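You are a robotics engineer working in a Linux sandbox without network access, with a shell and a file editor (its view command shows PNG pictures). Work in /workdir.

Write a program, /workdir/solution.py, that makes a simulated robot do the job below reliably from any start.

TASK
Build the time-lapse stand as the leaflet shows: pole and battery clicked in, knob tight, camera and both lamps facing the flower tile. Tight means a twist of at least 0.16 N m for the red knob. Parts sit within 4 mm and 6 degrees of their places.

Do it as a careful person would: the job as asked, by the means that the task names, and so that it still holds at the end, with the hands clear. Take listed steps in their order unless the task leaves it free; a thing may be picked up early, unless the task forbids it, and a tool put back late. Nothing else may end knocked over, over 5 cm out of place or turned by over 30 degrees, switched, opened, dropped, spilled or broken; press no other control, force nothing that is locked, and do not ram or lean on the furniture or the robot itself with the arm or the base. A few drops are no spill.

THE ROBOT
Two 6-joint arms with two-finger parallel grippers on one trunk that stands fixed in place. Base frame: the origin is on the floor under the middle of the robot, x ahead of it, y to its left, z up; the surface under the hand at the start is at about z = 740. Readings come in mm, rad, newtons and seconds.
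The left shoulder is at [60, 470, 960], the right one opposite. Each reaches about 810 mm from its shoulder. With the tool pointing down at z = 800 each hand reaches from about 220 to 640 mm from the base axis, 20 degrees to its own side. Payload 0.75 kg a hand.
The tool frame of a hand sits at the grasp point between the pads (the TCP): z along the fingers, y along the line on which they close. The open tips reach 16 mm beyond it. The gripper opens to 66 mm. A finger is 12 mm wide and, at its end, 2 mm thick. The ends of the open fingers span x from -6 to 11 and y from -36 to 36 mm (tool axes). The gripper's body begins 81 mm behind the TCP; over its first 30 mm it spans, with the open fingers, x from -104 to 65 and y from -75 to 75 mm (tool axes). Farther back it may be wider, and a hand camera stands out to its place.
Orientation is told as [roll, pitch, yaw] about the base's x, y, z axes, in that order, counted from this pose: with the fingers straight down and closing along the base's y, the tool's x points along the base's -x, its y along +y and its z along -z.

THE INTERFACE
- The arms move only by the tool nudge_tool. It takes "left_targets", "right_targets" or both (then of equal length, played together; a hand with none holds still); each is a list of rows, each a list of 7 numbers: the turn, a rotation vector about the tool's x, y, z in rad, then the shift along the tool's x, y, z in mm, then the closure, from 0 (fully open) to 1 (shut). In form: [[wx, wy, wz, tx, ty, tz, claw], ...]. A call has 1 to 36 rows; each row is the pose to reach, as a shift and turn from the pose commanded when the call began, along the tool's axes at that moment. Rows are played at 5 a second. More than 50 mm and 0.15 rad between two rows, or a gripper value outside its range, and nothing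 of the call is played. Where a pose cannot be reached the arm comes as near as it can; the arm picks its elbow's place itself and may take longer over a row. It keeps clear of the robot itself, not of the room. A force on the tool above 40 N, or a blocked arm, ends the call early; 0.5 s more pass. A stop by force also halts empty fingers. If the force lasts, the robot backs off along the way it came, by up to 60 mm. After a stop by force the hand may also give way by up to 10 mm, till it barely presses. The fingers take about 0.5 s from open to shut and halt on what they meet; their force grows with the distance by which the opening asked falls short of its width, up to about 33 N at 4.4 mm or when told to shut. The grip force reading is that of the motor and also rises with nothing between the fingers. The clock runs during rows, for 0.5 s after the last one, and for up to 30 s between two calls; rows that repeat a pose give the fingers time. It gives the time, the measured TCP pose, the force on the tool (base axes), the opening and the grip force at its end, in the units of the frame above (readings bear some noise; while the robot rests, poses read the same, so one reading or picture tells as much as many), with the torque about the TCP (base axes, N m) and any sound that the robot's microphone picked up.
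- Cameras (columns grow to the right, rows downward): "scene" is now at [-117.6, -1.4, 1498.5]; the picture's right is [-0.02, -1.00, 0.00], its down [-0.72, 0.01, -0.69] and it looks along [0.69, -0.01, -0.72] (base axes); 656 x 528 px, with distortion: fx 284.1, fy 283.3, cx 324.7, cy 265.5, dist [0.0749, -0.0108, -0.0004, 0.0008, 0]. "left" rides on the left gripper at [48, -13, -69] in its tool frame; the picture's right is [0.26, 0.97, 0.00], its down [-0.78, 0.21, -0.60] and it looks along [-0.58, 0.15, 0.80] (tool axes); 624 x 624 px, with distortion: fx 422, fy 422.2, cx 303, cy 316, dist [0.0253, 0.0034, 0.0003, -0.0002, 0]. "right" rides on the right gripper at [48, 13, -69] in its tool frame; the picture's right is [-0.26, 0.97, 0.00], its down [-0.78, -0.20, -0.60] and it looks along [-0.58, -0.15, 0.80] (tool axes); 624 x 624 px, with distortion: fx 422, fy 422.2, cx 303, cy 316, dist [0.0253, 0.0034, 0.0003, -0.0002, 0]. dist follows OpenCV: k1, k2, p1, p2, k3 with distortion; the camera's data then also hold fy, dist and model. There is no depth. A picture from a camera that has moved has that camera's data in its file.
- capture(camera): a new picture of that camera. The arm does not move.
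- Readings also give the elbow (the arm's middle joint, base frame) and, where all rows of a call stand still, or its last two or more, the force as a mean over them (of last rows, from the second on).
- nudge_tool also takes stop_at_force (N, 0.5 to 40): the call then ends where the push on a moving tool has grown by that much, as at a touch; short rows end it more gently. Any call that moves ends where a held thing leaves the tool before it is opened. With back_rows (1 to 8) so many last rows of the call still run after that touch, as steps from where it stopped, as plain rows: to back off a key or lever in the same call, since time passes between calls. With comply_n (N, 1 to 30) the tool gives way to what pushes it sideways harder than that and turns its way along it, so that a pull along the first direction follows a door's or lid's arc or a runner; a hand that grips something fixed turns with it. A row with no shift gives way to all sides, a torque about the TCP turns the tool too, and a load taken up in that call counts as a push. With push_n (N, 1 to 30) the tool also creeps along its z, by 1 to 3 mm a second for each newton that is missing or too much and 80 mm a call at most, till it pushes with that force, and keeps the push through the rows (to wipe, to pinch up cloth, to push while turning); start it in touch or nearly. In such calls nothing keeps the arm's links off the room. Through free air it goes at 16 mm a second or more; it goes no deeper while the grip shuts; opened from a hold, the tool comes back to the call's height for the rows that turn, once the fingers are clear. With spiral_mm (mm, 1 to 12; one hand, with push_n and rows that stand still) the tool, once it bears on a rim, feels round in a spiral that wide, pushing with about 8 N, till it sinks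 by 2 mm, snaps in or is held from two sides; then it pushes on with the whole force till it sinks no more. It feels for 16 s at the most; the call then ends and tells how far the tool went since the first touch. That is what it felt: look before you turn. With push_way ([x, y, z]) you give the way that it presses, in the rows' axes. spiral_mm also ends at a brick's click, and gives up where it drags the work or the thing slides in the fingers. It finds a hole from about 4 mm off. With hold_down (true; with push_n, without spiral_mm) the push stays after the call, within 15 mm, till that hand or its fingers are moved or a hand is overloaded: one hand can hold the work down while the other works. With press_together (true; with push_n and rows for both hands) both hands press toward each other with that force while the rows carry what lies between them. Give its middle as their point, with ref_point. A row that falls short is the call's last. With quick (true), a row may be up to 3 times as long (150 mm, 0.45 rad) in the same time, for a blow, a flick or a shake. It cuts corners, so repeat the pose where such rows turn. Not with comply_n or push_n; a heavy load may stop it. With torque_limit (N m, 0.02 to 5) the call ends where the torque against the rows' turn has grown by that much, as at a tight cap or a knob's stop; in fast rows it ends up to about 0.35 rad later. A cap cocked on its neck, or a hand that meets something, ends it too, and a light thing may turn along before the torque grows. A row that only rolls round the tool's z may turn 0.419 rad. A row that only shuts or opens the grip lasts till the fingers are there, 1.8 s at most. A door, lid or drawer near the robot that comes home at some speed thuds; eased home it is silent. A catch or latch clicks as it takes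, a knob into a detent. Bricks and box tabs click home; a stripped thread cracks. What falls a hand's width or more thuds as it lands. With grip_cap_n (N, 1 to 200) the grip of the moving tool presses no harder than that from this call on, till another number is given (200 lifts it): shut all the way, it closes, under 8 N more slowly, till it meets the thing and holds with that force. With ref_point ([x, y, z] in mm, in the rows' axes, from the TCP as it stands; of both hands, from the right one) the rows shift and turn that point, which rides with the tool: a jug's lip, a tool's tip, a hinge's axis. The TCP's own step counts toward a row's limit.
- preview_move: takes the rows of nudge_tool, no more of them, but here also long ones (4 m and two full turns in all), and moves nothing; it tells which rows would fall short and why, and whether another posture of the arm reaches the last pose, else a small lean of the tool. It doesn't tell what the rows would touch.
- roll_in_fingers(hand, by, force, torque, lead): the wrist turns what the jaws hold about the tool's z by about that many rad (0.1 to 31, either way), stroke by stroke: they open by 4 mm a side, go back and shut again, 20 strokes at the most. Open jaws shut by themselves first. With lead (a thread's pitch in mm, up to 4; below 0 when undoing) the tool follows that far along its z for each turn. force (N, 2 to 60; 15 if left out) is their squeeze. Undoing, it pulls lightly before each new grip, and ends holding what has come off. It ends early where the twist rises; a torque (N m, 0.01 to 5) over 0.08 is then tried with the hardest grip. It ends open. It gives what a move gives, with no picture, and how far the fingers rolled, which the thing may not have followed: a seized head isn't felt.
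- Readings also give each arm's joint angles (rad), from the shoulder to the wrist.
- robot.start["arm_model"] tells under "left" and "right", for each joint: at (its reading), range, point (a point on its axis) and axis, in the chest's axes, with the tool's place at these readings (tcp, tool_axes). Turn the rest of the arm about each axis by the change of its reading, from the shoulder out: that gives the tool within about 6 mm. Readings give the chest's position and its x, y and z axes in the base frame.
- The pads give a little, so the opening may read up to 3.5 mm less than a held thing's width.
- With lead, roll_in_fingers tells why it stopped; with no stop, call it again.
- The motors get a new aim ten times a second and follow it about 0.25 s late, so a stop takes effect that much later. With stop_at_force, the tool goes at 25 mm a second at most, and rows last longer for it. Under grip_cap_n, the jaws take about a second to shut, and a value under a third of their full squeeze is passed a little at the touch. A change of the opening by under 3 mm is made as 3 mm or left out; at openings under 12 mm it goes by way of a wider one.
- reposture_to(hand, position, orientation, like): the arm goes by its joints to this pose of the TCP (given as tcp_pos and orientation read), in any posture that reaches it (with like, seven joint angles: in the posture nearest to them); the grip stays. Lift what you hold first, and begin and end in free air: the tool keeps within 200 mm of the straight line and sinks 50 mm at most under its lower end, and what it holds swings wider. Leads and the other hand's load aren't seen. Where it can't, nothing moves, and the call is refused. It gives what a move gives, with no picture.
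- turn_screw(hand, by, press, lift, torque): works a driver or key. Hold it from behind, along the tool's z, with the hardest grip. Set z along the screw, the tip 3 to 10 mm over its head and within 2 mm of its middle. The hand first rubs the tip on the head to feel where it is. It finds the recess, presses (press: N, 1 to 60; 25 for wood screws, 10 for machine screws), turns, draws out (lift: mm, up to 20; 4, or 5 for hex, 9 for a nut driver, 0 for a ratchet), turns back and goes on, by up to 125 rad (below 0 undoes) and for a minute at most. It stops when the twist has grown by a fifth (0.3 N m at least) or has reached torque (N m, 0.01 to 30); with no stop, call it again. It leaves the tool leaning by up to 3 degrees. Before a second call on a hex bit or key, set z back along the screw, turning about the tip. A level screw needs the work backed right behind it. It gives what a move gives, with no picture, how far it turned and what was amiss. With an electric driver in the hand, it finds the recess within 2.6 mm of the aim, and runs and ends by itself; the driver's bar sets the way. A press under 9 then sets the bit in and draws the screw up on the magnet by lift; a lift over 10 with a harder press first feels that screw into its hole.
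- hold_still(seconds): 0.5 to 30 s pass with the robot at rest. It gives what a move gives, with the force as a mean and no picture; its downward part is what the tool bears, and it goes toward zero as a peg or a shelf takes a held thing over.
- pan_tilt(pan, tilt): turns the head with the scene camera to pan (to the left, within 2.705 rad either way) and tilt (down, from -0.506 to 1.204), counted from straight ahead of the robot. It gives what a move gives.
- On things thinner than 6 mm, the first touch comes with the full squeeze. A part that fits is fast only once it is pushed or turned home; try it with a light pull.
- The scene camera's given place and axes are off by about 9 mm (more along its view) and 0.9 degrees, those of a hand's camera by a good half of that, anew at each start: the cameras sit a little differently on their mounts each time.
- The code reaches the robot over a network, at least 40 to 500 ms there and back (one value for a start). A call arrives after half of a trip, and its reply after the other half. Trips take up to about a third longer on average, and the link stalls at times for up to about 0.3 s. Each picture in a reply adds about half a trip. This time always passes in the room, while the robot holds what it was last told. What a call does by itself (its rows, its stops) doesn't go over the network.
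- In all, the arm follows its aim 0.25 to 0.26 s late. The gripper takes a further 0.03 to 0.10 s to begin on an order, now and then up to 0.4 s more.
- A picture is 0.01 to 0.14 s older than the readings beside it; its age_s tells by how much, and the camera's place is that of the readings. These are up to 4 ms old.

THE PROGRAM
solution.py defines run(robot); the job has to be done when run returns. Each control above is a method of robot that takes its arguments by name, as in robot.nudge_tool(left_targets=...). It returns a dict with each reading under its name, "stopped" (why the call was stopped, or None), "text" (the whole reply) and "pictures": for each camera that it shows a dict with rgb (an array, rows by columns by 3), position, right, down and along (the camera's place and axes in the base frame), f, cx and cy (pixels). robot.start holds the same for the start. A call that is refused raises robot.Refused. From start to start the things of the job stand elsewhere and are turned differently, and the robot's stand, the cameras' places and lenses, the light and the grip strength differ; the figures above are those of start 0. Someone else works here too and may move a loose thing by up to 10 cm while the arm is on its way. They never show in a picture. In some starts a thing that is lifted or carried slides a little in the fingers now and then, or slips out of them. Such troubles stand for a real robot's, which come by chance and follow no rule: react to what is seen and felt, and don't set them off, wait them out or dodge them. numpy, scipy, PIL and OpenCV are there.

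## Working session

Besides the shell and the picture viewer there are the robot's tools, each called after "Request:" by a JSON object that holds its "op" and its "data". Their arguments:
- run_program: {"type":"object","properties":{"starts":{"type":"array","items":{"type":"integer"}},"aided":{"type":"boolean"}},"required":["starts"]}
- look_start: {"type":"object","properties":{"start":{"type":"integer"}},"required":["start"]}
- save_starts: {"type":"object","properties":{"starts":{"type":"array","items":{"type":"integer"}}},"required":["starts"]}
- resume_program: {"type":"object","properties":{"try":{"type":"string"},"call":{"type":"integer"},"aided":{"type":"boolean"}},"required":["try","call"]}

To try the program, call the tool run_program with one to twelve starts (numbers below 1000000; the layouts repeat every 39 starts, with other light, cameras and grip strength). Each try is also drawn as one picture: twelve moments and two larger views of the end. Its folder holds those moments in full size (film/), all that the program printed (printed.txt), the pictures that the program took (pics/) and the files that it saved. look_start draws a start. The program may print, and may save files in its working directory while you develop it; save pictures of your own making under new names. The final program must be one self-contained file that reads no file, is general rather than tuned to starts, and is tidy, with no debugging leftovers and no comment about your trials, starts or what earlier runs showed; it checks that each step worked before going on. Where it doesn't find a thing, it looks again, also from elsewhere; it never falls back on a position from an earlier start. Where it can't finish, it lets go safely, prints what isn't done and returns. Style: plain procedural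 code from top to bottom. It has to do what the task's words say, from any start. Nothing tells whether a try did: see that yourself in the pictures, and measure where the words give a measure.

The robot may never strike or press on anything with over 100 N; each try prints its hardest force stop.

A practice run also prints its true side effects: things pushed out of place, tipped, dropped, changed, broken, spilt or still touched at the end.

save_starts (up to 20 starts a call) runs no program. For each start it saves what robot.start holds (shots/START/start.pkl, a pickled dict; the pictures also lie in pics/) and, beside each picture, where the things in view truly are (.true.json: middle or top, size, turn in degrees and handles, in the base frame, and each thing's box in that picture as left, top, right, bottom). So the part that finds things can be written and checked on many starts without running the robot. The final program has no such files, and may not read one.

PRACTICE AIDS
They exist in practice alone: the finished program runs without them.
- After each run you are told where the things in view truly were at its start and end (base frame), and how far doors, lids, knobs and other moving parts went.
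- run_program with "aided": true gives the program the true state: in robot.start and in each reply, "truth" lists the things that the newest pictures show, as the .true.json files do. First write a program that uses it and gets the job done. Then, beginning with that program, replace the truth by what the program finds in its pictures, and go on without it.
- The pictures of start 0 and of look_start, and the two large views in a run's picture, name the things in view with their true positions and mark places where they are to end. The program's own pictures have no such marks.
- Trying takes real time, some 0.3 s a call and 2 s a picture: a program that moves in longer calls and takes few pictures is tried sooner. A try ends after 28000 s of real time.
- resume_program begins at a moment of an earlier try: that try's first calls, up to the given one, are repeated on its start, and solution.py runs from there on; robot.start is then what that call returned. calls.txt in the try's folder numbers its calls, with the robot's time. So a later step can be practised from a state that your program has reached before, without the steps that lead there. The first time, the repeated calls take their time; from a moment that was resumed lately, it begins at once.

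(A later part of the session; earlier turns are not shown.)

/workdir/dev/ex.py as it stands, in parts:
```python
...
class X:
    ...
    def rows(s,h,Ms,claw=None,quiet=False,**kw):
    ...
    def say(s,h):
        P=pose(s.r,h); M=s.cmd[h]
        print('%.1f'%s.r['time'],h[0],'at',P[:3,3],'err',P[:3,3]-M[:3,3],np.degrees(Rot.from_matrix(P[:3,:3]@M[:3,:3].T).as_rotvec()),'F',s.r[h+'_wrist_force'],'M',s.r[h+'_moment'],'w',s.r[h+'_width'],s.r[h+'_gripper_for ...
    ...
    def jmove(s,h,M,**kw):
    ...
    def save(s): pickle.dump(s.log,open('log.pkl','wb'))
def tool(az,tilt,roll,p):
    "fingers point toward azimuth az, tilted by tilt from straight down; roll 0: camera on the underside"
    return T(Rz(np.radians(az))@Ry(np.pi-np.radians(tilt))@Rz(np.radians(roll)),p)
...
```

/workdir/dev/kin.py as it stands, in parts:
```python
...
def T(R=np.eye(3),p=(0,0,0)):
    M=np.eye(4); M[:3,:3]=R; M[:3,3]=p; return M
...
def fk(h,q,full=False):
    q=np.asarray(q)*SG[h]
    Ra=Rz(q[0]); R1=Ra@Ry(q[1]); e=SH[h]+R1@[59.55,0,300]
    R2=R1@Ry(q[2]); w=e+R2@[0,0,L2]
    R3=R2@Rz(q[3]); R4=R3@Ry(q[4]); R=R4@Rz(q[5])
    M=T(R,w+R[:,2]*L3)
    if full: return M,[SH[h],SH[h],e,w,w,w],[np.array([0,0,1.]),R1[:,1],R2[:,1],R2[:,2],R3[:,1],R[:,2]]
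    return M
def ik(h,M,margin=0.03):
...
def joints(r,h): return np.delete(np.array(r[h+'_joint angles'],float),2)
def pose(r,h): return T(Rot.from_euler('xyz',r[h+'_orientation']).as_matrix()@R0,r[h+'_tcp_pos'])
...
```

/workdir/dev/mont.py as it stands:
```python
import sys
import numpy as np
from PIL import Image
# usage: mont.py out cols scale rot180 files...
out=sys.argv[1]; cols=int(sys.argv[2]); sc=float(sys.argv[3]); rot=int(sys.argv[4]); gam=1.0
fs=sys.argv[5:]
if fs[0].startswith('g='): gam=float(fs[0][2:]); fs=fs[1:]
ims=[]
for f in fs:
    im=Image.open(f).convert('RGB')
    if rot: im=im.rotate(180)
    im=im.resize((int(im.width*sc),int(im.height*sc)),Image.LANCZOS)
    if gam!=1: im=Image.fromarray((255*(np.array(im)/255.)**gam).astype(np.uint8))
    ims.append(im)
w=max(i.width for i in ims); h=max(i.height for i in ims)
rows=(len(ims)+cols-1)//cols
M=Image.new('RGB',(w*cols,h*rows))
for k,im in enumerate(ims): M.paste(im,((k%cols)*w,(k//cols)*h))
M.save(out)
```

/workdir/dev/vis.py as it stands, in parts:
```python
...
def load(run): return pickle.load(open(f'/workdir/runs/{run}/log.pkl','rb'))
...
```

View /tmp/a.png

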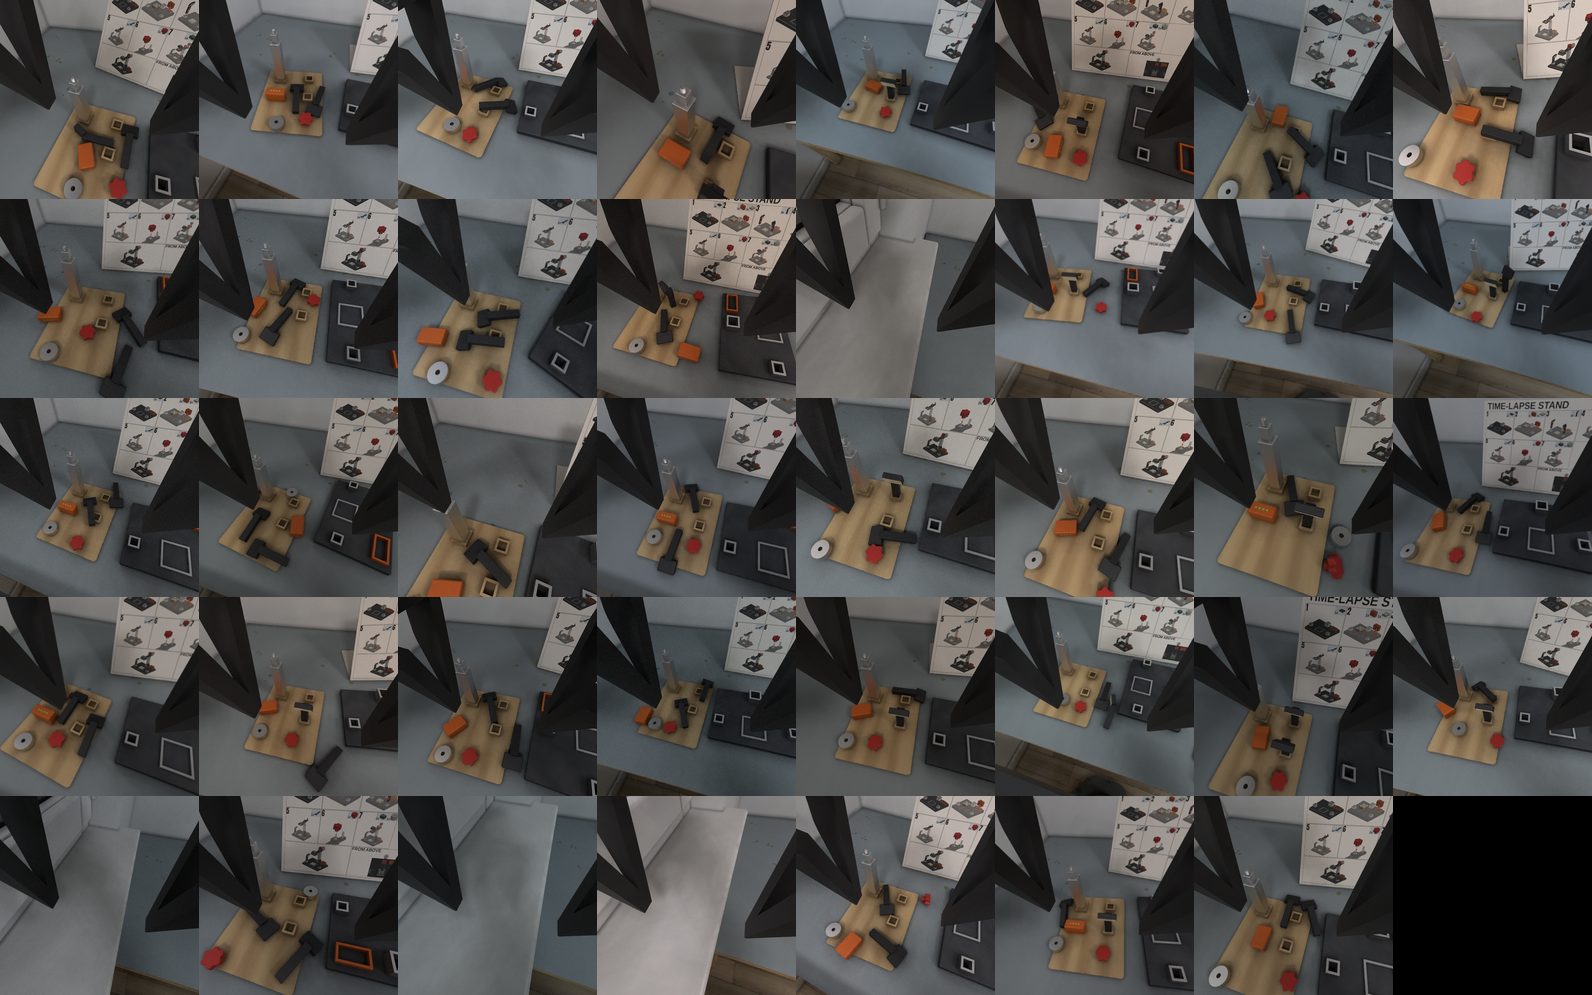

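```bash
cd /workdir; cat > /tmp/s.py <<'E'
import sys; sys.path.insert(0,'/workdir/dev')
from kin import *
import json,glob
np.set_printoptions(precision=2,suppress=True,linewidth=200)
for s in range(39):
    d=pickle.load(open(f'shots/{s}/start.pkl','rb')); th=json.load(open(f'shots/{s}/pics/000_scene.true.json'))['things']
    g=lambda n:[t for t in th if t['name']==n]
    f=lambda n:' '.join('(%d,%d,%d)'%(*t['centre'][:2],t['yaw']) for t in g(n))
    print(s,np.round(d['left_tcp_pos']).astype(int),np.round(d['right_tcp_pos']).astype(int),'base',f('stand base'),'b1',f('pole and lamp board'),'b2',f('boom and camera board'),'leaf',f('camera stand leaflet'))
print(set(t['name'] for s in range(39) for t in json.load(open(f'shots/{s}/pics/000_scene.true.json'))['things']))
for s in (12,32):
    d=pickle.load(open(f'shots/{s}/start.pkl','rb')); print(joints(d,'left'),joints(d,'right'),d['left_orientation'])
E
python /tmp/s.py; python dev/mont.py /tmp/a.png 2 1 0 g=0.7 shots/12/pics/000_scene.png shots/35/pics/000_scene.png
```

```text
0 [ 368  199 1043] [ 320 -146 1065] base (415,-11,-89) b1 (416,259,-94) b2 (408,-265,-90) leaf (746,109,-108)
1 [ 330  124 1011] [ 348 -232 1027] base (563,-59,-88) b1 (529,219,-76) b2 (508,-315,-90) leaf 
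2 [ 372  189 1000] [341 -90 996] base (569,42,-88) b1 (513,314,-95) b2 (494,-258,-98) leaf 
3 [460 333 987] [ 340  -90 1034] base (445,58,-87) b1 (428,333,-99) b2 (402,-212,-87) leaf (733,78,-74)
4 [ 280   70 1051] [ 375 -181  998] base (502,-65,-95) b1 (507,199,-92) b2 (498,-333,-95) leaf 
5 [ 327  133 1052] [ 325 -136 1007] base (473,-13,176) b1 (408,250,-90) b2 (403,-285,-88) leaf 
6 [ 405  249 1042] [ 280  -70 1050] base (492,27,-90) b1 (408,300,-90) b2 (408,-215,-90) leaf (743,100,-91)
7 [387 154 958] [ 321 -148 1065] base (453,-27,-4) b1 (458,250,-90) b2 (452,-258,-85) leaf (786,-23,-75)
8 [ 332  119 1006] [ 368 -196 1007] base (541,-85,0) b1 (458,200,-90) b2 (456,-314,-90) leaf 
9 [ 374  268 1031] [ 346  -68 1022] base (528,129,-179) b1 (508,350,-90) b2 (469,-174,-80) leaf 
10 [355 280 998] [348 -55 981] base (464,85,158) b1 (413,353,-90) b2 (420,-171,-87) leaf (741,82,-87)
11 [ 285   46 1059] [ 368 -196 1032] base (443,-82,7) b1 (408,200,-90) b2 (408,-315,-90) leaf (696,-13,-89)
12 [ 274  631 1090] [ 368 -198 1036] base (526,-55,-20) b1  b2 (440,-313,-85) leaf 
13 [ 321  148 1056] [ 323 -141 1021] base (592,24,4) b1 (547,336,-83) b2 (527,-220,-91) leaf 
14 [ 260  129 1085] [ 305 -178 1077] base (475,-12,-93) b1 (466,250,-91) b2 (460,-273,-87) leaf 
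15 [ 280   72 1082] [ 410 -273 1010] base (523,-55,-90) b1 (533,201,-98) b2 (488,-343,-84) leaf 
16 [ 275   88 1055] [ 344 -236 1079] base (411,-62,-88) b1 (420,210,-92) b2 (408,-315,-90) leaf 
17 [ 284   49 1057] [ 304 -181 1086] base (481,-67,172) b1 (404,192,-96) b2 (366,-350,-89) leaf 
18 [435 246 998] [ 339  -96 1012] base (457,56,-94) b1 (408,300,-90) b2 (410,-252,-88) leaf (729,-67,-89)
19 [ 319  151 1049] [ 314 -162 1047] base (408,10,-88) b1 (408,250,-90) b2 (380,-308,-83) leaf 
20 [376 179 995] [ 333 -116 1022] base (503,37,-90) b1 (458,300,-90) b2 (416,-208,-91) leaf 
21 [ 351  226 1033] [ 278  -74 1076] base (423,45,-90) b1 (408,307,-93) b2 (401,-220,-93) leaf 
22 [390 148 957] [ 369 -245 1043] base (485,-90,173) b1 (458,200,-90) b2 (473,-333,-83) leaf 
23 [ 265  115 1067] [ 339  -96 1008] base (444,34,-91) b1 (408,300,-90) b2 (408,-215,-90) leaf (702,51,-92)
24 [ 324  140 1015] [ 321 -146 1056] base (430,-19,-92) b1 (400,265,-98) b2 (390,-281,-91) leaf 
25 [ 323  144 1056] [ 309 -171 1053] base (522,-59,-84) b1 (475,225,-92) b2 (458,-315,-90) leaf 
26 [ 367  199 1020] [ 340  -93 1015] base (482,59,-2) b1 (458,300,-90) b2 (458,-215,-90) leaf 
27 [ 283   58 1072] [ 354 -222  993] base (473,-55,-90) b1 (465,186,-93) b2 (458,-315,-90) leaf (769,-156,-93)
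28 [ 352  225 1036] [ 335 -110  991] base (459,46,-92) b1 (458,300,-90) b2 (435,-235,-81) leaf 
29 [ 275   88 1076] [ 377 -179 1002] base (535,-23,179) b1 (458,250,-90) b2 (432,-281,-106) leaf 
30 [ 399  319 1034] [340 -91 987] base (458,95,-90) b1 (431,394,-90) b2 (408,-165,-90) leaf (703,178,-84)
31 [ 324  141 1054] [ 323 -142 1000] base (510,-7,-89) b1 (458,250,-90) b2 (458,-265,-90) leaf 
32 [ 248  661 1091] [ 334 -113 1011] base (506,2,-90) b1  b2 (498,-262,-93) leaf 
33 [336 106 978] [ 319 -152 1013] base (459,-60,94) b1 (418,201,-91) b2 (384,-340,-102) leaf (726,52,-83)
34 [ 276  625 1053] [ 366 -201 1032] base (561,-72,-9) b1  b2 (507,-308,-93) leaf 
35 [ 251  656 1078] [ 263 -120 1076] base (556,-13,175) b1  b2 (508,-265,-90) leaf 
36 [ 320  148 1038] [ 267 -110 1063] base (483,-37,-175) b1 (407,245,-86) b2 (377,-278,-98) leaf 
37 [ 332  119 1046] [ 370 -193  982] base (492,-45,-172) b1 (465,192,-84) b2 (479,-321,-93) leaf 
38 [ 421  275 1034] [ 283  -55 1056] base (473,95,-90) b1 (465,357,-94) b2 (438,-166,-90) leaf (782,120,-84)
{'counterweight', 'red knob', 'camera boom', 'stand base', 'little camera', 'boom and camera board', 'flower tile', 'little lamp', 'orange battery', 'pole and lamp board', 'square pole', 'camera stand leaflet'}
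[-0.64 -0.29  1.77 -0.    1.67 -0.64] [0.72 0.19 1.41 0.   1.56 0.72] [-0.007, 0.014, 0.002]
[-0.79 -0.29  1.77  0.    1.67 -0.79] [0.92 0.33 1.29 0.   1.54 0.91] [-0.01, 0.011, 0.001]
```

View /tmp/a.png

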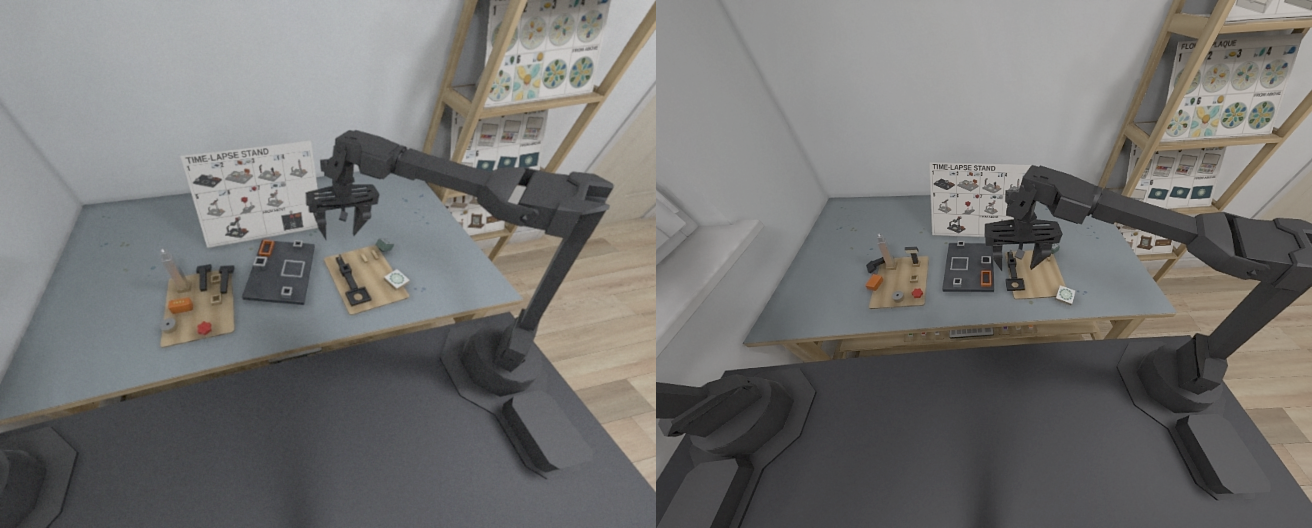

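```bash
cd /workdir; cat > solution.py <<'E'
import sys; sys.path.insert(0,'/workdir/dev')
from ex import *
def run(robot):
    x=X(robot); h='left'
    print(robot.preview_move(left_targets=[[0,0,0,0,0,0,0]])['text'][:600])
    x.rows(h,[x.cmd[h]]*2); print(x.r['text'][:1200])
    x.jmove('right',tool(30,0,0,[280,-400,1050]),quiet=True)
    out=[]
    for M in [tool(-30,0,0,[380,50,960]),tool(-60,40,0,[400,-50,900])]:
        x.jmove(h,M)
        q0=ik(h,M)[0]; 
        seq=list(np.arange(0,41,4))+list(np.arange(36,-41,-4))+list(np.arange(-36,1,4))
        for d in seq:
            q=q0+d*1e-3
            x.rows(h,[fk(h,q)],quiet=True)
            P=pose(x.r,h); qq=min(ik(h,P,0),key=lambda a:np.abs(a-q).max())
            out.append(np.r_[d,(qq-q0)*1e3,x.r['left_wrist_force'],x.r['left_moment'],(joints(x.r,h)-qq)*1e3])
    np.save('stairs.npy',np.array(out))
    M=tool(-30,0,0,[380,50,960])
    r=robot.reposture_to(hand='left',position=[380,50,960],orientation=[0,0,0]); print(r['text'][:800]); x.r=r; x.cmd[h]=tool(0,0,0,[380,50,960]); x.say(h)
    x.rows(h,[x.cmd[h]]*2)
E
```

```text
(no output)
```

Request:
{"op": "run_program", "data": {"starts": [0]}}

```text
start 0: the program ran to its end; ended at 96 s after 89 calls; force stops 0; side effects: none; picture: runs/009_start0/film.png
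truly, at the start (base frame, mm): stand base middle [415.0, -11.0, 763.0], turned -89.0 degrees; flower tile middle [305.0, -213.0, 754.0], turned -110.0 degrees; camera boom middle [479.0, -193.0, 765.0], turned -86.0 degrees; counterweight middle [321.0, 266.0, 756.0], turned 87.0 degrees; little camera middle [682.0, -246.0, 758.0], turned 0.0 degrees; little lamp middle [439.0, 257.0, 764.0], turned 67.0 degrees; little lamp middle [440.0, 167.0, 755.0], turned 89.0 degrees; orange battery middle [389.0, 260.0, 759.0], turned -155.0 degrees; square pole middle [490.0, 299.0, 833.0], turned -95.0 degrees; red knob middle [345.0, 175.0, 758.0], turned 26.0 degrees; pole and lamp board middle [416.0, 259.0, 750.0], turned -94.0 degrees; boom and camera board middle [408.0, -265.0, 748.0], turned -90.0 degrees; camera stand leaflet middle [746.0, 109.0, 873.0], turned -108.0 degrees
truly, at the end (base frame, mm): stand base middle [415.0, -11.0, 763.0], turned -89.0 degrees; flower tile middle [305.0, -213.0, 754.0], turned -110.0 degrees; camera boom middle [479.0, -193.0, 765.0], turned -86.0 degrees; counterweight middle [321.0, 266.0, 756.0], turned 87.0 degrees; little camera middle [682.0, -246.0, 758.0], turned 0.0 degrees; little lamp middle [439.0, 257.0, 764.0], turned 67.0 degrees; little lamp middle [440.0, 167.0, 755.0], turned 89.0 degrees; orange battery middle [389.0, 260.0, 759.0], turned -155.0 degrees; square pole middle [490.0, 299.0, 833.0], turned -95.0 degrees; red knob middle [345.0, 175.0, 758.0], turned 26.0 degrees; pole and lamp board middle [416.0, 259.0, 750.0], turned -94.0 degrees; boom and camera board middle [408.0, -265.0, 748.0], turned -90.0 degrees; camera stand leaflet middle [746.0, 109.0, 873.0], turned -108.0 degrees
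every row is in reach
1.4 l at [ 367.8  198.9 1042.8] err [0.2 0.2 0. ] [ 0.1 -0.1 -0. ] F [-0.1, -0.2, -0.4] M [-0.07, 0.05, -0.01] w 65.9 0.0 
time: 1.4
left_tcp_pos: [367.8, 198.9, 1042.8]
left_orientation: [0.012, 0.009, -0.003]
left_wrist_force: [-0.1, -0.2, -0.4]
left_mean force: [-0.06, 0.04, -0.12]
left_moment: [-0.07, 0.05, -0.01]
left_width: 65.9
left_gripper_force: 0.0
left_joint angles: [0.724, 0.183, 0.0, 1.393, -0.002, 1.581, 0.719]
left_elbow: [145.0, 395.1, 1243.9]
right_tcp_pos: [320.1, -146.2, 1065.1]
right_orientation: [-0.009, 0.014, 0.005]
right_wrist_force: [0.0, 1.7, 0.8]
right_mean force: [0.45, 1.27, 1.11]
right_moment: [-0.06, -0.04, -0.01]
right_width: 65.9
right_gripper_force: 0.1
right_joint angles: [0.892, 0.204, 0.0, 1.288, 0.005, 1.665, 0.887]
right_elbow: [135.1, -377.0, 1241.9]
left joints allow a turn about the tool's z of: [3.665, -2.269]
chest position: [-0.2, 0.1, 960.1]
chest axes: [[1.0, 0.0, 0.0], [0.0, 1.0, 0.0], [0.0, 0.0, 1.0]]
head pan, tilt: [-0.016, 0.803]
5.2 l at [375.8  47.8 964.2] err [-4.2 -2.2  4.2] [ 0.2 -0.1 -0.2] F [-6.9, 9.5, -3.6] M [-0.16, -0.07, 0.02] w 65.9 0.1 
49.7 l at [402.5 -48.5 885.8] err [  2.5   1.5 -14.2] [1.8 0.9 0.3] F [6.4, -10.5, -3.4] M [0.13, 0.03, -0.07] w 65.9 0.0 
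time: 94.5
left_tcp_pos: [377.1, 51.0, 951.3]
left_orientation: [0.012, 0.008, -0.01]
left_wrist_force: [-6.2, 8.5, -1.7]
left_moment: [-0.22, -0.01, 0.0]
left_width: 65.9
left_gripper_force: 0.1
left_joint angles: [0.923, 0.649, 0.0, 0.96, 0.0, 1.548, 0.913]
left_elbow: [197.9, 288.1, 1162.9]
right_tcp_pos: [281.0, -398.8, 1050.0]
right_orientation: [0.009, -0.005, 0.52]
right_wrist_force: [0.6, 0.6, -1.0]
right_moment: [-0.02, -0.01, -0.03]
right_width: 65.9
right_gripper_force: 0.2
right_joint angles: [0.304, -0.421, 0.0, 2.021, 0.009, 1.539, -0.218]
right_elbow: [-4.9, -490.0, 1258.0]
chest position: [-0.2, 0.1, 960.1]
chest axes: [[1.0, 0.0, 0.0], [0.0, 1.0, 0.0], [0.0, 0.0, 1.0]]
head pan, tilt: [-0.016, 0.803]
94.5 l at [377.1  51.  951.3] err [-2.9  1.  -8.7] [ 0.7  0.5 -0.6] F [-6.2, 8.5, -1.7] M [-0.22, -0.01, 0.0] w 65.9 0.1 
95.7 l at [377.4  50.5 952.8] err [-2.6  0.5 -7.2] [ 0.8  0.6 -0.4] F [-6.0, 8.3, -1.5] M [-0.15, -0.09, -0.05] w 65.9 0.0
```

```bash
cd /workdir; python - <<'E'
import numpy as np
np.set_printoptions(precision=1,suppress=True,linewidth=200)
a=np.load('runs/009_start0/stairs.npy'); 
for r in a[:41]: print('%4d'%r[0],r[1:7]-r[0],r[7:10])
print()
for r in a[41::2]: print('%4d'%r[0],r[1:7]-r[0],r[7:10])
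E
```

```text
   0 [ 10.1  -0.3 -13.7  -3.7  15.6   6.7] [-6.4  8.  -1.3]
   4 [  6.9   2.  -18.6  -5.1  14.8   3.5] [-5.5  6.6 -1.6]
   8 [  2.8  -1.4 -18.2  -7.    8.2  -0.7] [ 0.6 -0.3  2.6]
  12 [-0.3 -3.9 -8.9 -5.2  5.5 -3.8] [-3.9  5.6 -0.4]
  16 [ -0.1  -1.  -12.5  -8.4   5.8  -3.8] [-2.5  2.8  1.4]
  20 [ -2.    1.3 -11.5  -5.6   8.2  -5.9] [-4.1  7.  -1. ]
  24 [-1.  -2.6 -9.8 -7.   3.9 -7. ] [ 0.7 -1.1  3.1]
  28 [ -2.6  -0.1 -10.4  -6.8   6.9   2. ] [-2.8  3.4 -0.1]
  32 [ 1.1 -2.5 -7.6 -6.6  2.6  3.5] [-4.2  5.6  0.1]
  36 [-0.8 -5.1 -7.4 -7.   0.1  1.4] [-0.1 -0.3  1.9]
  40 [ -3.   -3.8 -11.1  -5.4   2.4  -1. ] [-0.6 -0.1  2.3]
  36 [ 2.   1.8 -6.4 -2.7  8.   3.8] [-5.8  8.1 -0.4]
  32 [ 4.1  7.3  0.9 -2.  -1.3  3.8] [ 4.7 -7.2  1.1]
  28 [ 4.3  8.7  8.2 -3.  -1.2  6. ] [-2.   1.8 -0.5]
  24 [ 3.5 14.4  3.8 -3.6  0.5  5.5] [-0.6  0.  -0.5]
  20 [ 3.6 16.5  3.7 -0.9  1.2  5.9] [ 3.4 -4.7 -0.6]
  16 [ 3.8 22.6 -1.8 -1.9  7.   6.3] [-0.1 -0.3 -3.7]
  12 [ 0.1 26.3 -7.7 -0.7 11.4  2.9] [ 1.  -1.2 -2.5]
   8 [ 3.7 27.2 -6.9 -2.   4.4  6.8] [  8.  -10.1   0. ]
   4 [ 3.6 31.3 -7.1 -1.3 10.5  6.8] [ 4.1 -5.5 -2.7]
   0 [ 2.  26.2 -5.2 -1.   2.2  3.5] [  9.6 -11.5   1.4]
  -4 [ 4.3 29.  -2.  -0.5  5.4  5.9] [ 1.3 -2.1 -3.1]
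  -8 [ 4.5 30.7 -1.1 -2.2  6.2  6.2] [ 2.8 -3.6 -3. ]
 -12 [ 2.2 30.9 -1.3 -2.5  8.   6.1] [ 3.5 -4.5 -3.2]
 -16 [ 0.2 29.5 -6.4 -1.9  7.2  4.1] [ 5.7 -9.4 -0.8]
 -20 [ 3.1 27.2 -1.  -1.2  4.5 -1.8] [ 4.8 -8.2 -0.4]
 -24 [ 3.1 26.9  0.4  0.4  3.5  0.2] [ 6.5 -8.3 -0.4]
 -28 [ 3.  30.  -5.1 -2.7  9.8 -0.9] [ 1.6 -1.2 -5. ]
 -32 [ 4.8 31.5 -6.2 -1.   9.4 -0.1] [ 1.1 -2.7 -3.5]
 -36 [ 3.1 27.8 -2.3  1.7  5.6  0.1] [ 2.  -2.2 -3. ]
 -40 [ 2.  28.8 -5.1 -0.6  6.9 -1. ] [ 8.  -8.6 -0.3]
 -36 [-2.3 23.  -7.3 -4.6  2.8 -5.3] [ 1.4 -2.8 -1.1]
 -32 [-3.  18.6 -2.2 -7.6 -0.6 -5.7] [  8.8 -10.5   2.1]
 -28 [-3.4 14.4 -2.  -3.1 -2.2 -6.5] [ 6.5 -7.9  1.1]
 -24 [-2.9 10.5  3.1 -5.7 -5.1 -5.8] [ 4.3 -4.4 -0.2]
 -20 [-2.3  6.2  2.3 -8.2 -7.3 -5.2] [ 5.1 -5.   0.1]
 -16 [-5.1  2.  -1.3 -2.6 -0.2 -6.4] [-6.7  7.  -3.2]
 -12 [-2.7  0.8 -8.1 -4.6  6.9 -6. ] [-7.5  9.7 -3.1]
  -8 [ -3.4   0.6 -13.8  -7.6   3.7  -6.7] [-2.8  3.5 -0.1]
  -4 [ -2.    4.9 -14.5  -6.6   8.7  -7.3] [-6.2  7.  -1.1]
   0 [ -2.4   1.5 -11.5  -9.1   6.3  -7.7] [ 1.4 -2.6  2.2]

   0 [ -2.7  30.6 -20.1 -12.8  21.1  11.3] [  5.6 -10.2  -1.9]
   8 [  0.   21.8 -16.5 -20.5   7.2  14.2] [ 3.  -5.3 -1.5]
  16 [ -1.7  13.4  -7.9 -19.    4.2  15.2] [-0.3  0.9 -1.2]
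  24 [  0.1   5.7  -5.7 -16.2  -1.1  11.9] [ 1.9 -4.3  1.9]
  32 [ -1.   -0.8 -10.1 -17.4   5.6  11.6] [ 0.9 -1.4  1.6]
  40 [ -1.   -9.    0.4 -14.1  -1.2   9.5] [ 0.6 -0.4  2.1]
  32 [  6.3  -1.    5.4 -11.1   5.1  12. ] [-3.4  5.7  0.3]
  24 [ 3.1  6.5 -1.7 -8.9 12.2 11.7] [-3.6  4.7  0.9]
  16 [ 2.9 14.6 -2.7 -9.9 13.4  9.3] [-0.8  2.1 -1.5]
   8 [-0.6 22.6  1.5 -2.   6.5 -1.8] [-0.4  0.1 -3.8]
   0 [ 1.7 29.   2.9 -2.8 11.3  1. ] [ 3.2 -2.8 -5.2]
  -8 [ 2.5 29.6  4.4  0.2  8.5 -4. ] [ 2.  -3.4 -3.8]
 -16 [ 2.4 30.   3.4 -8.5  6.4  4.9] [ 1.7 -2.7 -3.9]
 -24 [ 1.7 28.8  4.4 -3.9  3.3 -0.8] [ 4.4 -5.2 -4.1]
 -32 [  6.   29.4   0.1 -17.9  13.3  15.7] [ 1.3 -2.7 -3.7]
 -40 [-0.  27.3  2.8 -1.5  9.3 -0.8] [ 1.9 -2.3 -4.3]
 -32 [-1.3 18.4 -5.1 -9.5  1.4  4.8] [ 2.5 -3.6 -0.8]
 -24 [ -1.2  10.9  -4.8 -12.5   3.4   6.7] [ 3.1 -4.1  0.1]
 -16 [ -2.9   2.1  -0.8 -13.7  -3.3   6.3] [ 1.4 -1.6  1. ]
  -8 [ -4.3  -4.2  -6.9 -12.2   5.5   7.8] [-1.   1.6  2.1]
   0 [ -4.   -7.4   3.4 -12.   -7.8   8.1] [-1.7  0.1  1.8]
```

```bash
cd /workdir; cat > solution.py <<'E'
import sys; sys.path.insert(0,'/workdir/dev')
from ex import *
def run(robot):
    x=X(robot); h='left'
    x.jmove('right',tool(30,0,0,[280,-400,1050]),quiet=True)
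    M=tool(-30,0,0,[380,50,960])
    x.jmove(h,M,quiet=True)
    q0=ik(h,M)[0]
    def rep(tag,q):
        P=pose(x.r,h); qq=min(ik(h,P,0),key=lambda a:np.abs(a-q).max())
        print(tag,'%.1f'%x.r['time'],(qq-q)*1e3,P[:3,3]-fk(h,q)[:3,3],np.array(x.r['left_wrist_force']),np.array(x.r['left_moment'])*10)
    rep('arr',q0)
    for i in range(3): x.r=robot.hold_still(seconds=0.5); rep('hold',q0)
    for i in range(5): x.rows(h,[M],quiet=True); rep('same',q0)
    for i in range(2): x.rows(h,[M]*6,quiet=True); rep('same6',q0)
    for d in (10,20,30):
        q=q0+[0,0,d*1e-3,0,0,0]
        x.rows(h,[fk(h,q)],quiet=True); rep('elbow',q)
        for i in range(2): x.r=robot.hold_still(seconds=0.5); rep('hold',q)
    for k in range(4):
        for s in (1,-1):
            qs=[q0+np.array([0,0,30e-3*s*u,0,0,0]) for u in np.linspace(-1,1,12)]
            x.rows(h,[fk(h,q) for q in qs],quiet=True); rep('ramp%d'%s,qs[-1])
E
```

```text
(no output)
```

Request:
{"op": "run_program", "data": {"starts": [0]}}

```text
start 0: the program ran to its end; ended at 54 s after 29 calls; force stops 0; side effects: none; picture: runs/010_start0/film.png
truly, at the start (base frame, mm): stand base middle [415.0, -11.0, 763.0], turned -89.0 degrees; flower tile middle [305.0, -213.0, 754.0], turned -110.0 degrees; camera boom middle [479.0, -193.0, 765.0], turned -86.0 degrees; counterweight middle [321.0, 266.0, 756.0], turned 87.0 degrees; little camera middle [682.0, -246.0, 758.0], turned 0.0 degrees; little lamp middle [439.0, 257.0, 764.0], turned 67.0 degrees; little lamp middle [440.0, 167.0, 755.0], turned 89.0 degrees; orange battery middle [389.0, 260.0, 759.0], turned -155.0 degrees; square pole middle [490.0, 299.0, 833.0], turned -95.0 degrees; red knob middle [345.0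, 175.0, 758.0], turned 26.0 degrees; pole and lamp board middle [416.0, 259.0, 750.0], turned -94.0 degrees; boom and camera board middle [408.0, -265.0, 748.0], turned -90.0 degrees; camera stand leaflet middle [746.0, 109.0, 873.0], turned -108.0 degrees
truly, at the end (base frame, mm): stand base middle [415.0, -11.0, 763.0], turned -89.0 degrees; flower tile middle [305.0, -213.0, 754.0], turned -110.0 degrees; camera boom middle [479.0, -193.0, 765.0], turned -86.0 degrees; counterweight middle [321.0, 266.0, 756.0], turned 87.0 degrees; little camera middle [682.0, -246.0, 758.0], turned 0.0 degrees; little lamp middle [439.0, 257.0, 764.0], turned 67.0 degrees; little lamp middle [440.0, 167.0, 755.0], turned 89.0 degrees; orange battery middle [389.0, 260.0, 759.0], turned -155.0 degrees; square pole middle [490.0, 299.0, 833.0], turned -95.0 degrees; red knob middle [345.0, 175.0, 758.0], turned 26.0 degrees; pole and lamp board middle [416.0, 259.0, 750.0], turned -94.0 degrees; boom and camera board middle [408.0, -265.0, 748.0], turned -90.0 degrees; camera stand leaflet middle [746.0, 109.0, 873.0], turned -108.0 degrees
.5 0.7] [-6.3  8.8 -2.4] [-0.2  0.6 -0.2]
hold 6.4 [-4.6  2.2 -6.2 -5.2  1.8 -4.9] [3.3 1.4 0.7] [-6.1  7.9 -0.5] [ 0.2  0.7 -0.2]
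hold 7.7 [-4.6  2.9 -7.4 -5.2  2.3 -5. ] [3.4 1.3 0.7] [-7.4  7.4 -1. ] [-0.1  0.2  0.3]
same 8.7 [-4.8  3.2 -7.9 -5.2  2.6 -5.1] [3.5 1.3 0.7] [-4.7  6.9 -1. ] [0.  0.2 0.5]
same 9.8 [-4.8  3.9 -9.1 -5.2  3.1 -5.2] [3.6 1.2 0.7] [-4.7  5.8 -0.8] [-0.1  0.7 -0.4]
same 10.8 [-5.   4.2 -9.3 -5.2  3.  -5.3] [3.7 1.2 0.6] [-5.8  6.7 -0.6] [-0.2  0.3  0.1]
same 11.8 [-5.   4.2 -9.3 -5.2  3.  -5.3] [3.7 1.2 0.6] [-4.1  6.1 -1. ] [-0.2  0.6  0.2]
same 12.8 [ -5.3   5.4 -11.9  -5.2   4.3  -5.6] [4.  1.1 0.7] [-5.1  5.4 -0.7] [-0.1  0.3  0. ]
same6 14.8 [ -5.4   5.8 -12.1  -5.2   4.2  -5.8] [4.1 1.1 0.6] [-4.3  4.5 -0.9] [0.1 0.2 0.1]
same6 16.9 [ -5.5   6.4 -13.   -5.2   4.4  -5.8] [4.2 1.  0.5] [-4.   4.9 -0.6] [-0.4  0.   0.3]
elbow 18.0 [ -5.2   5.9 -12.5  -3.5   1.2  -5.6] [4.1 0.3 0.6] [-2.3  2.5 -0.1] [-1.7 -1.3 -0.1]
hold 19.3 [ -5.3   5.6 -11.1  -3.5   0.2  -5.7] [4.1 0.4 0.4] [-2.   3.1 -0.3] [-1.9 -0.5  0. ]
hold 20.6 [ -5.3   7.2 -14.   -2.9   5.5  -4.7] [3.7 0.7 0.4] [-5.5  7.  -2.6] [-2.1 -0.3  0.3]
elbow 21.6 [ -5.    8.7 -22.9  -3.8   8.8  -5.5] [ 4.5 -0.3  2.3] [ 2.9 -2.7  2.3] [ 0.7  0.9 -0.2]
hold 23.0 [ -5.3   6.8 -16.   -3.    5.5  -5.7] [4.  0.3 1.2] [ 1.7 -0.7  1. ] [0.2 0.8 0.2]
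hold 24.3 [ -4.9   6.6 -14.8  -3.9   5.   -5.3] [3.9 0.4 1. ] [ 1.9 -1.6  1.8] [ 0.3  0.6 -0.3]
elbow 25.3 [-3.5  7.1 -7.6 -2.9 -0.2 -2. ] [ 2.9  0.2 -1.5] [-0.9  0.9 -0.6] [-1.4 -0.5  0.2]
hold 26.6 [ -2.9   8.6 -10.5  -4.1   3.9  -3.4] [ 2.7  0.3 -1.4] [-1.3  3.  -1. ] [-1.6 -0.9 -0.4]
hold 27.9 [ -2.7   8.7 -10.6  -4.1   3.9  -3.2] [ 2.6  0.2 -1.4] [-1.4  2.2 -1.7] [-1.4 -1.  -0.2]
ramp1 31.1 [ -0.4   7.7 -16.4  -2.8   8.    1.1] [ 1.7 -1.   0.8] [-2.6  2.7 -0.1] [-1.7 -0.9 -0.2]
ramp-1 34.3 [ -0.2   8.6 -12.4  -3.7  14.7   1.4] [ 0.4  0.9 -0.9] [-6.   8.1 -1.5] [ 0.2 -0.9  0.2]
ramp1 37.5 [ 0.6  8.8  0.7 -4.6 -3.9  2.1] [ 0.8 -0.1 -4.8] [ 2.7 -2.6 -0.9] [-1.   0.2  0. ]
ramp-1 40.7 [ 0.9  7.1 -2.3 -5.5 -0.7  2.4] [ 0.9 -0.1 -3.1] [-1.6  2.8 -1.9] [ 0.2 -0.5  0.2]
ramp1 44.0 [  1.2   9.2 -13.6  -2.8   3.8   2.7] [ 1.2 -1.7 -0.8] [-0.2  0.9 -0.7] [-0.5 -0.5 -0.2]
ramp-1 47.2 [ 1.5  8.5 -3.5 -7.1  3.   3.1] [ 0.6  0.3 -3.5] [ 2.3 -3.3  1.7] [2.  0.9 0.2]
ramp1 50.4 [ 1.7  8.2 -7.1 -3.5  1.8  3.2] [ 0.5 -1.  -2.2] [ 3.  -4.2  1. ] [ 0.1  0.7 -0.2]
ramp-1 53.6 [ 2.   7.6 -1.2 -5.6  5.4  3.5] [-0.4  0.7 -3.7] [ 0.2 -0.5  0.2] [1.2 0.6 0. ]
```

```bash
cd /workdir; python - <<'E'
import numpy as np
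np.set_printoptions(precision=1,suppress=True,linewidth=200)
a=np.load('runs/009_start0/stairs.npy'); 
for r in a[:41]: print('%4d'%r[0],r[1:7]-r[0]+r[13:19],r[13:19])
E
```

```text
   0 [ 10.3   0.5 -14.1  -3.   15.9   6.9] [ 0.1  0.9 -0.3  0.7  0.3  0.1]
   4 [  6.3   1.5 -18.1  -6.   14.9   2.9] [-0.6 -0.5  0.6 -0.9  0.1 -0.6]
   8 [  2.3  -0.5 -18.1  -6.   10.9  -1.1] [-0.5  1.   0.1  1.   2.7 -0.4]
  12 [  0.3  -1.5 -12.1  -5.    8.9  -5.1] [ 0.6  2.5 -3.1  0.2  3.4 -1.3]
  16 [ -0.7  -0.5 -13.1  -7.    6.9  -5.1] [-0.6  0.6 -0.5  1.4  1.1 -1.4]
  20 [ -2.7   1.5 -11.1  -6.    9.9  -6.1] [-0.7  0.2  0.4 -0.4  1.7 -0.2]
  24 [ -1.7  -1.5 -12.1  -7.    5.9  -6.1] [-0.7  1.1 -2.3  0.   2.1  0.9]
  28 [ -1.7   0.5 -12.1  -7.    7.9  -0.1] [ 0.9  0.6 -1.6 -0.2  1.  -2.1]
  32 [ 1.3 -2.5 -9.1 -6.   3.9  2.9] [ 0.2  0.1 -1.4  0.6  1.3 -0.6]
  36 [ -0.7  -4.5 -10.1  -6.    3.9  -1.1] [ 0.1  0.6 -2.7  1.   3.8 -2.5]
  40 [ -3.7  -3.5 -12.1  -7.    2.9  -1.1] [-0.7  0.4 -1.  -1.6  0.6 -0.1]
  36 [ 0.3  2.5 -8.1 -3.  10.9  2.9] [-1.7  0.8 -1.7 -0.3  2.9 -0.9]
  32 [ 4.3  6.5  0.9 -2.  -1.1  4.9] [ 0.2 -0.8  0.1  0.   0.2  1. ]
  28 [ 3.3 10.5  2.9 -2.   2.9  4.9] [-1.   1.8 -5.2  1.   4.1 -1.1]
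  24 [ 4.3 14.5  3.9 -5.   1.9  5.9] [ 0.8  0.1  0.1 -1.4  1.5  0.3]
  20 [ 2.3 18.5 -1.1 -1.   3.9  4.9] [-1.3  2.  -4.7 -0.1  2.8 -1. ]
  16 [ 3.3 22.5 -0.1  0.   7.9  4.9] [-0.5 -0.1  1.8  1.9  0.9 -1.4]
  12 [ 0.3 24.5 -7.1 -2.  10.9  1.9] [ 0.2 -1.8  0.6 -1.3 -0.4 -1.1]
   8 [  4.3  28.5 -10.1  -1.    7.9   5.9] [ 0.6  1.3 -3.1  1.   3.5 -0.9]
   4 [ 3.3 31.5 -8.1 -1.  11.9  4.9] [-0.4  0.3 -1.   0.3  1.4 -1.9]
   0 [ 2.3 26.5 -7.1 -2.   2.9  3.9] [ 0.3  0.3 -1.8 -1.   0.7  0.3]
  -4 [ 4.3 28.5 -1.1 -1.   5.9  5.9] [ 0.  -0.4  0.9 -0.5  0.6  0. ]
  -8 [ 4.3 30.5 -2.1 -2.   7.9  4.9] [-0.2 -0.2 -1.   0.2  1.7 -1.3]
 -12 [ 1.3 31.5 -4.1 -2.   9.9  4.9] [-0.9  0.6 -2.8  0.5  1.9 -1.2]
 -16 [ 0.3 28.5 -5.1 -1.   6.9  3.9] [ 0.1 -1.   1.3  0.9 -0.3 -0.2]
 -20 [ 2.3 27.5 -1.1 -1.   3.9 -2.1] [-0.9  0.3 -0.   0.2 -0.5 -0.3]
 -24 [ 3.3 26.5  2.9  1.   2.9 -2.1] [ 0.2 -0.3  2.6  0.6 -0.6 -2.3]
 -28 [ 3.3 28.5 -3.1 -2.   8.9 -1.1] [ 0.3 -1.5  2.1  0.7 -0.9 -0.2]
 -32 [ 4.3 30.5 -6.1  1.   8.9  0.9] [-0.5 -1.   0.1  2.  -0.4  1. ]
 -36 [ 3.3 29.5 -4.1  3.   7.9 -2.1] [ 0.2  1.7 -1.8  1.3  2.3 -2.2]
 -40 [ 1.3 28.5 -5.1  0.   6.9 -2.1] [-0.7 -0.3  0.1  0.6  0.1 -1.2]
 -36 [-2.7 24.5 -9.1 -4.   3.9 -6.1] [-0.4  1.5 -1.7  0.6  1.1 -0.8]
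 -32 [-2.7 20.5 -5.1 -8.  -0.1 -8.1] [ 0.2  1.9 -2.8 -0.4  0.6 -2.4]
 -28 [-3.7 16.5 -3.1 -3.  -0.1 -7.1] [-0.3  2.1 -1.1  0.1  2.1 -0.6]
 -24 [-1.7 10.5  0.9 -6.  -2.1 -5.1] [ 1.2  0.1 -2.1 -0.3  3.   0.7]
 -20 [-2.7  6.5  0.9 -8.  -5.1 -6.1] [-0.5  0.3 -1.4  0.2  2.2 -1. ]
 -16 [-4.7  2.5 -3.1 -3.   1.9 -8.1] [ 0.4  0.5 -1.8 -0.4  2.2 -1.7]
 -12 [ -1.7   1.5 -11.1  -4.    7.9  -7.1] [ 1.   0.8 -3.   0.6  1.1 -1.1]
  -8 [ -3.7   1.5 -15.1  -6.    5.9  -8.1] [-0.4  1.  -1.2  1.6  2.3 -1.4]
  -4 [ -2.7   6.5 -15.1  -6.   10.9  -8.1] [-0.7  1.6 -0.5  0.6  2.3 -0.8]
   0 [ -3.7   2.5 -12.1  -9.    6.9  -9.1] [-1.4  1.1 -0.5  0.1  0.7 -1.4]
```

```bash
cd /workdir; cat > solution.py <<'E'
import sys; sys.path.insert(0,'/workdir/dev')
from ex import *
def run(robot):
    x=X(robot); h='left'; rng=np.random.default_rng(1)
    x.jmove('right',tool(30,0,0,[280,-400,1050]),quiet=True)
    def meas(q):
        P=pose(x.r,h); return min(ik(h,P,0),key=lambda a:np.abs(a-q).max())
    out=[]
    for M in [tool(-30,0,0,[380,250,960]),tool(-30,0,0,[380,50,900])]:
        x.jmove(h,M,quiet=True); q0=ik(h,M)[0]
        for ax in (0,1):
          d=np.array([M[0,3]-60,M[1,3]-470,0]); d/=np.linalg.norm(d)
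          if ax: d=np.array([-d[1],d[0],0])
          for s in list(np.arange(0,6,.5))+list(np.arange(6,-6,-.5))+list(np.arange(-6,.1,.5)):
            Mc=T(p=d*s)@M; x.rows(h,[Mc],quiet=True); q=ik(h,Mc)[0]
            P=pose(x.r,h); e=P[:3,3]-M[:3,3]
            out.append(np.r_[s,e@d,e@[-d[1],d[0],0],e[2],(meas(q)-q)*1e3,np.array(x.r['left_wrist_force'])@d])
    np.save('stairs.npy',np.array(out))
E
```

```text
(no output)
```

Request:
{"op": "run_program", "data": {"starts": [0]}}

```text
start 0: the program ran to its end; ended at 206 s after 199 calls; force stops 0; side effects: none; picture: runs/011_start0/film.png
truly, at the start (base frame, mm): stand base middle [415.0, -11.0, 763.0], turned -89.0 degrees; flower tile middle [305.0, -213.0, 754.0], turned -110.0 degrees; camera boom middle [479.0, -193.0, 765.0], turned -86.0 degrees; counterweight middle [321.0, 266.0, 756.0], turned 87.0 degrees; little camera middle [682.0, -246.0, 758.0], turned 0.0 degrees; little lamp middle [439.0, 257.0, 764.0], turned 67.0 degrees; little lamp middle [440.0, 167.0, 755.0], turned 89.0 degrees; orange battery middle [389.0, 260.0, 759.0], turned -155.0 degrees; square pole middle [490.0, 299.0, 833.0], turned -95.0 degrees; red knob middle [345.0, 175.0, 758.0], turned 26.0 degrees; pole and lamp board middle [416.0, 259.0, 750.0], turned -94.0 degrees; boom and camera board middle [408.0, -265.0, 748.0], turned -90.0 degrees; camera stand leaflet middle [746.0, 109.0, 873.0], turned -108.0 degrees
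truly, at the end (base frame, mm): stand base middle [415.0, -11.0, 763.0], turned -89.0 degrees; flower tile middle [305.0, -213.0, 754.0], turned -110.0 degrees; camera boom middle [479.0, -193.0, 765.0], turned -86.0 degrees; counterweight middle [321.0, 266.0, 756.0], turned 87.0 degrees; little camera middle [682.0, -246.0, 758.0], turned 0.0 degrees; little lamp middle [439.0, 257.0, 764.0], turned 67.0 degrees; little lamp middle [440.0, 167.0, 755.0], turned 89.0 degrees; orange battery middle [389.0, 260.0, 759.0], turned -155.0 degrees; square pole middle [490.0, 299.0, 833.0], turned -95.0 degrees; red knob middle [345.0, 175.0, 758.0], turned 26.0 degrees; pole and lamp board middle [416.0, 259.0, 750.0], turned -94.0 degrees; boom and camera board middle [408.0, -265.0, 748.0], turned -90.0 degrees; camera stand leaflet middle [746.0, 109.0, 873.0], turned -108.0 degrees
```

```bash
cd /workdir; python -c "import matplotlib; print(matplotlib.__version__)"; cat > dev/plot.py <<'E'
import numpy as np, cv2
COL=[(0,0,255),(0,160,0),(255,0,0),(0,160,200),(200,0,200),(160,160,0),(0,0,0)]
def panel(ys,title='',W=380,H=260,x=None):
    im=np.full((H,W,3),255,np.uint8); lo=min(np.min(y) for y in ys); hi=max(np.max(y) for y in ys)+1e-9
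    for k,y in enumerate(ys):
        xx=np.arange(len(y)) if x is None else x
        p=np.c_[30+(xx-xx.min())/(np.ptp(xx)+1e-9)*(W-40),H-10-(np.array(y)-lo)/(hi-lo)*(H-30)].astype(np.int32)
        cv2.polylines(im,[p],False,COL[k],1,cv2.LINE_AA)
    for v in np.linspace(lo,hi,5): cv2.putText(im,'%.1f'%v,(0,int(H-8-(v-lo)/(hi-lo)*(H-30))),0,.35,(0,0,0))
    cv2.putText(im,title,(40,12),0,.4,(0,0,0)); return im
def save(ps,cols):
    while len(ps)%cols: ps.append(ps[0]*0)
    cv2.imwrite('/tmp/a.png',np.vstack([np.hstack(ps[i:i+cols]) for i in range(0,len(ps),cols)]))
E
python - <<'E'
import sys,glob; sys.path.insert(0,'dev')
from plot import *
a=np.load(sorted(glob.glob('runs/*/stairs.npy'))[-1]).reshape(4,-1,11); ps=[]
for b in a: ps+=[panel(b[:,:4].T,'cmd(r) along(g) side(b) z(y)'),panel(b[:,4:10].T,'joint err r g b y m c'),panel([b[:,10]],'F')]
save(ps,3)
E
```

```text
Traceback (most recent call last):
  File "<string>", line 1, in <module>
    import matplotlib; print(matplotlib.__version__)
    ^^^^^^^^^^^^^^^^^
ModuleNotFoundError: No module named 'matplotlib'
```

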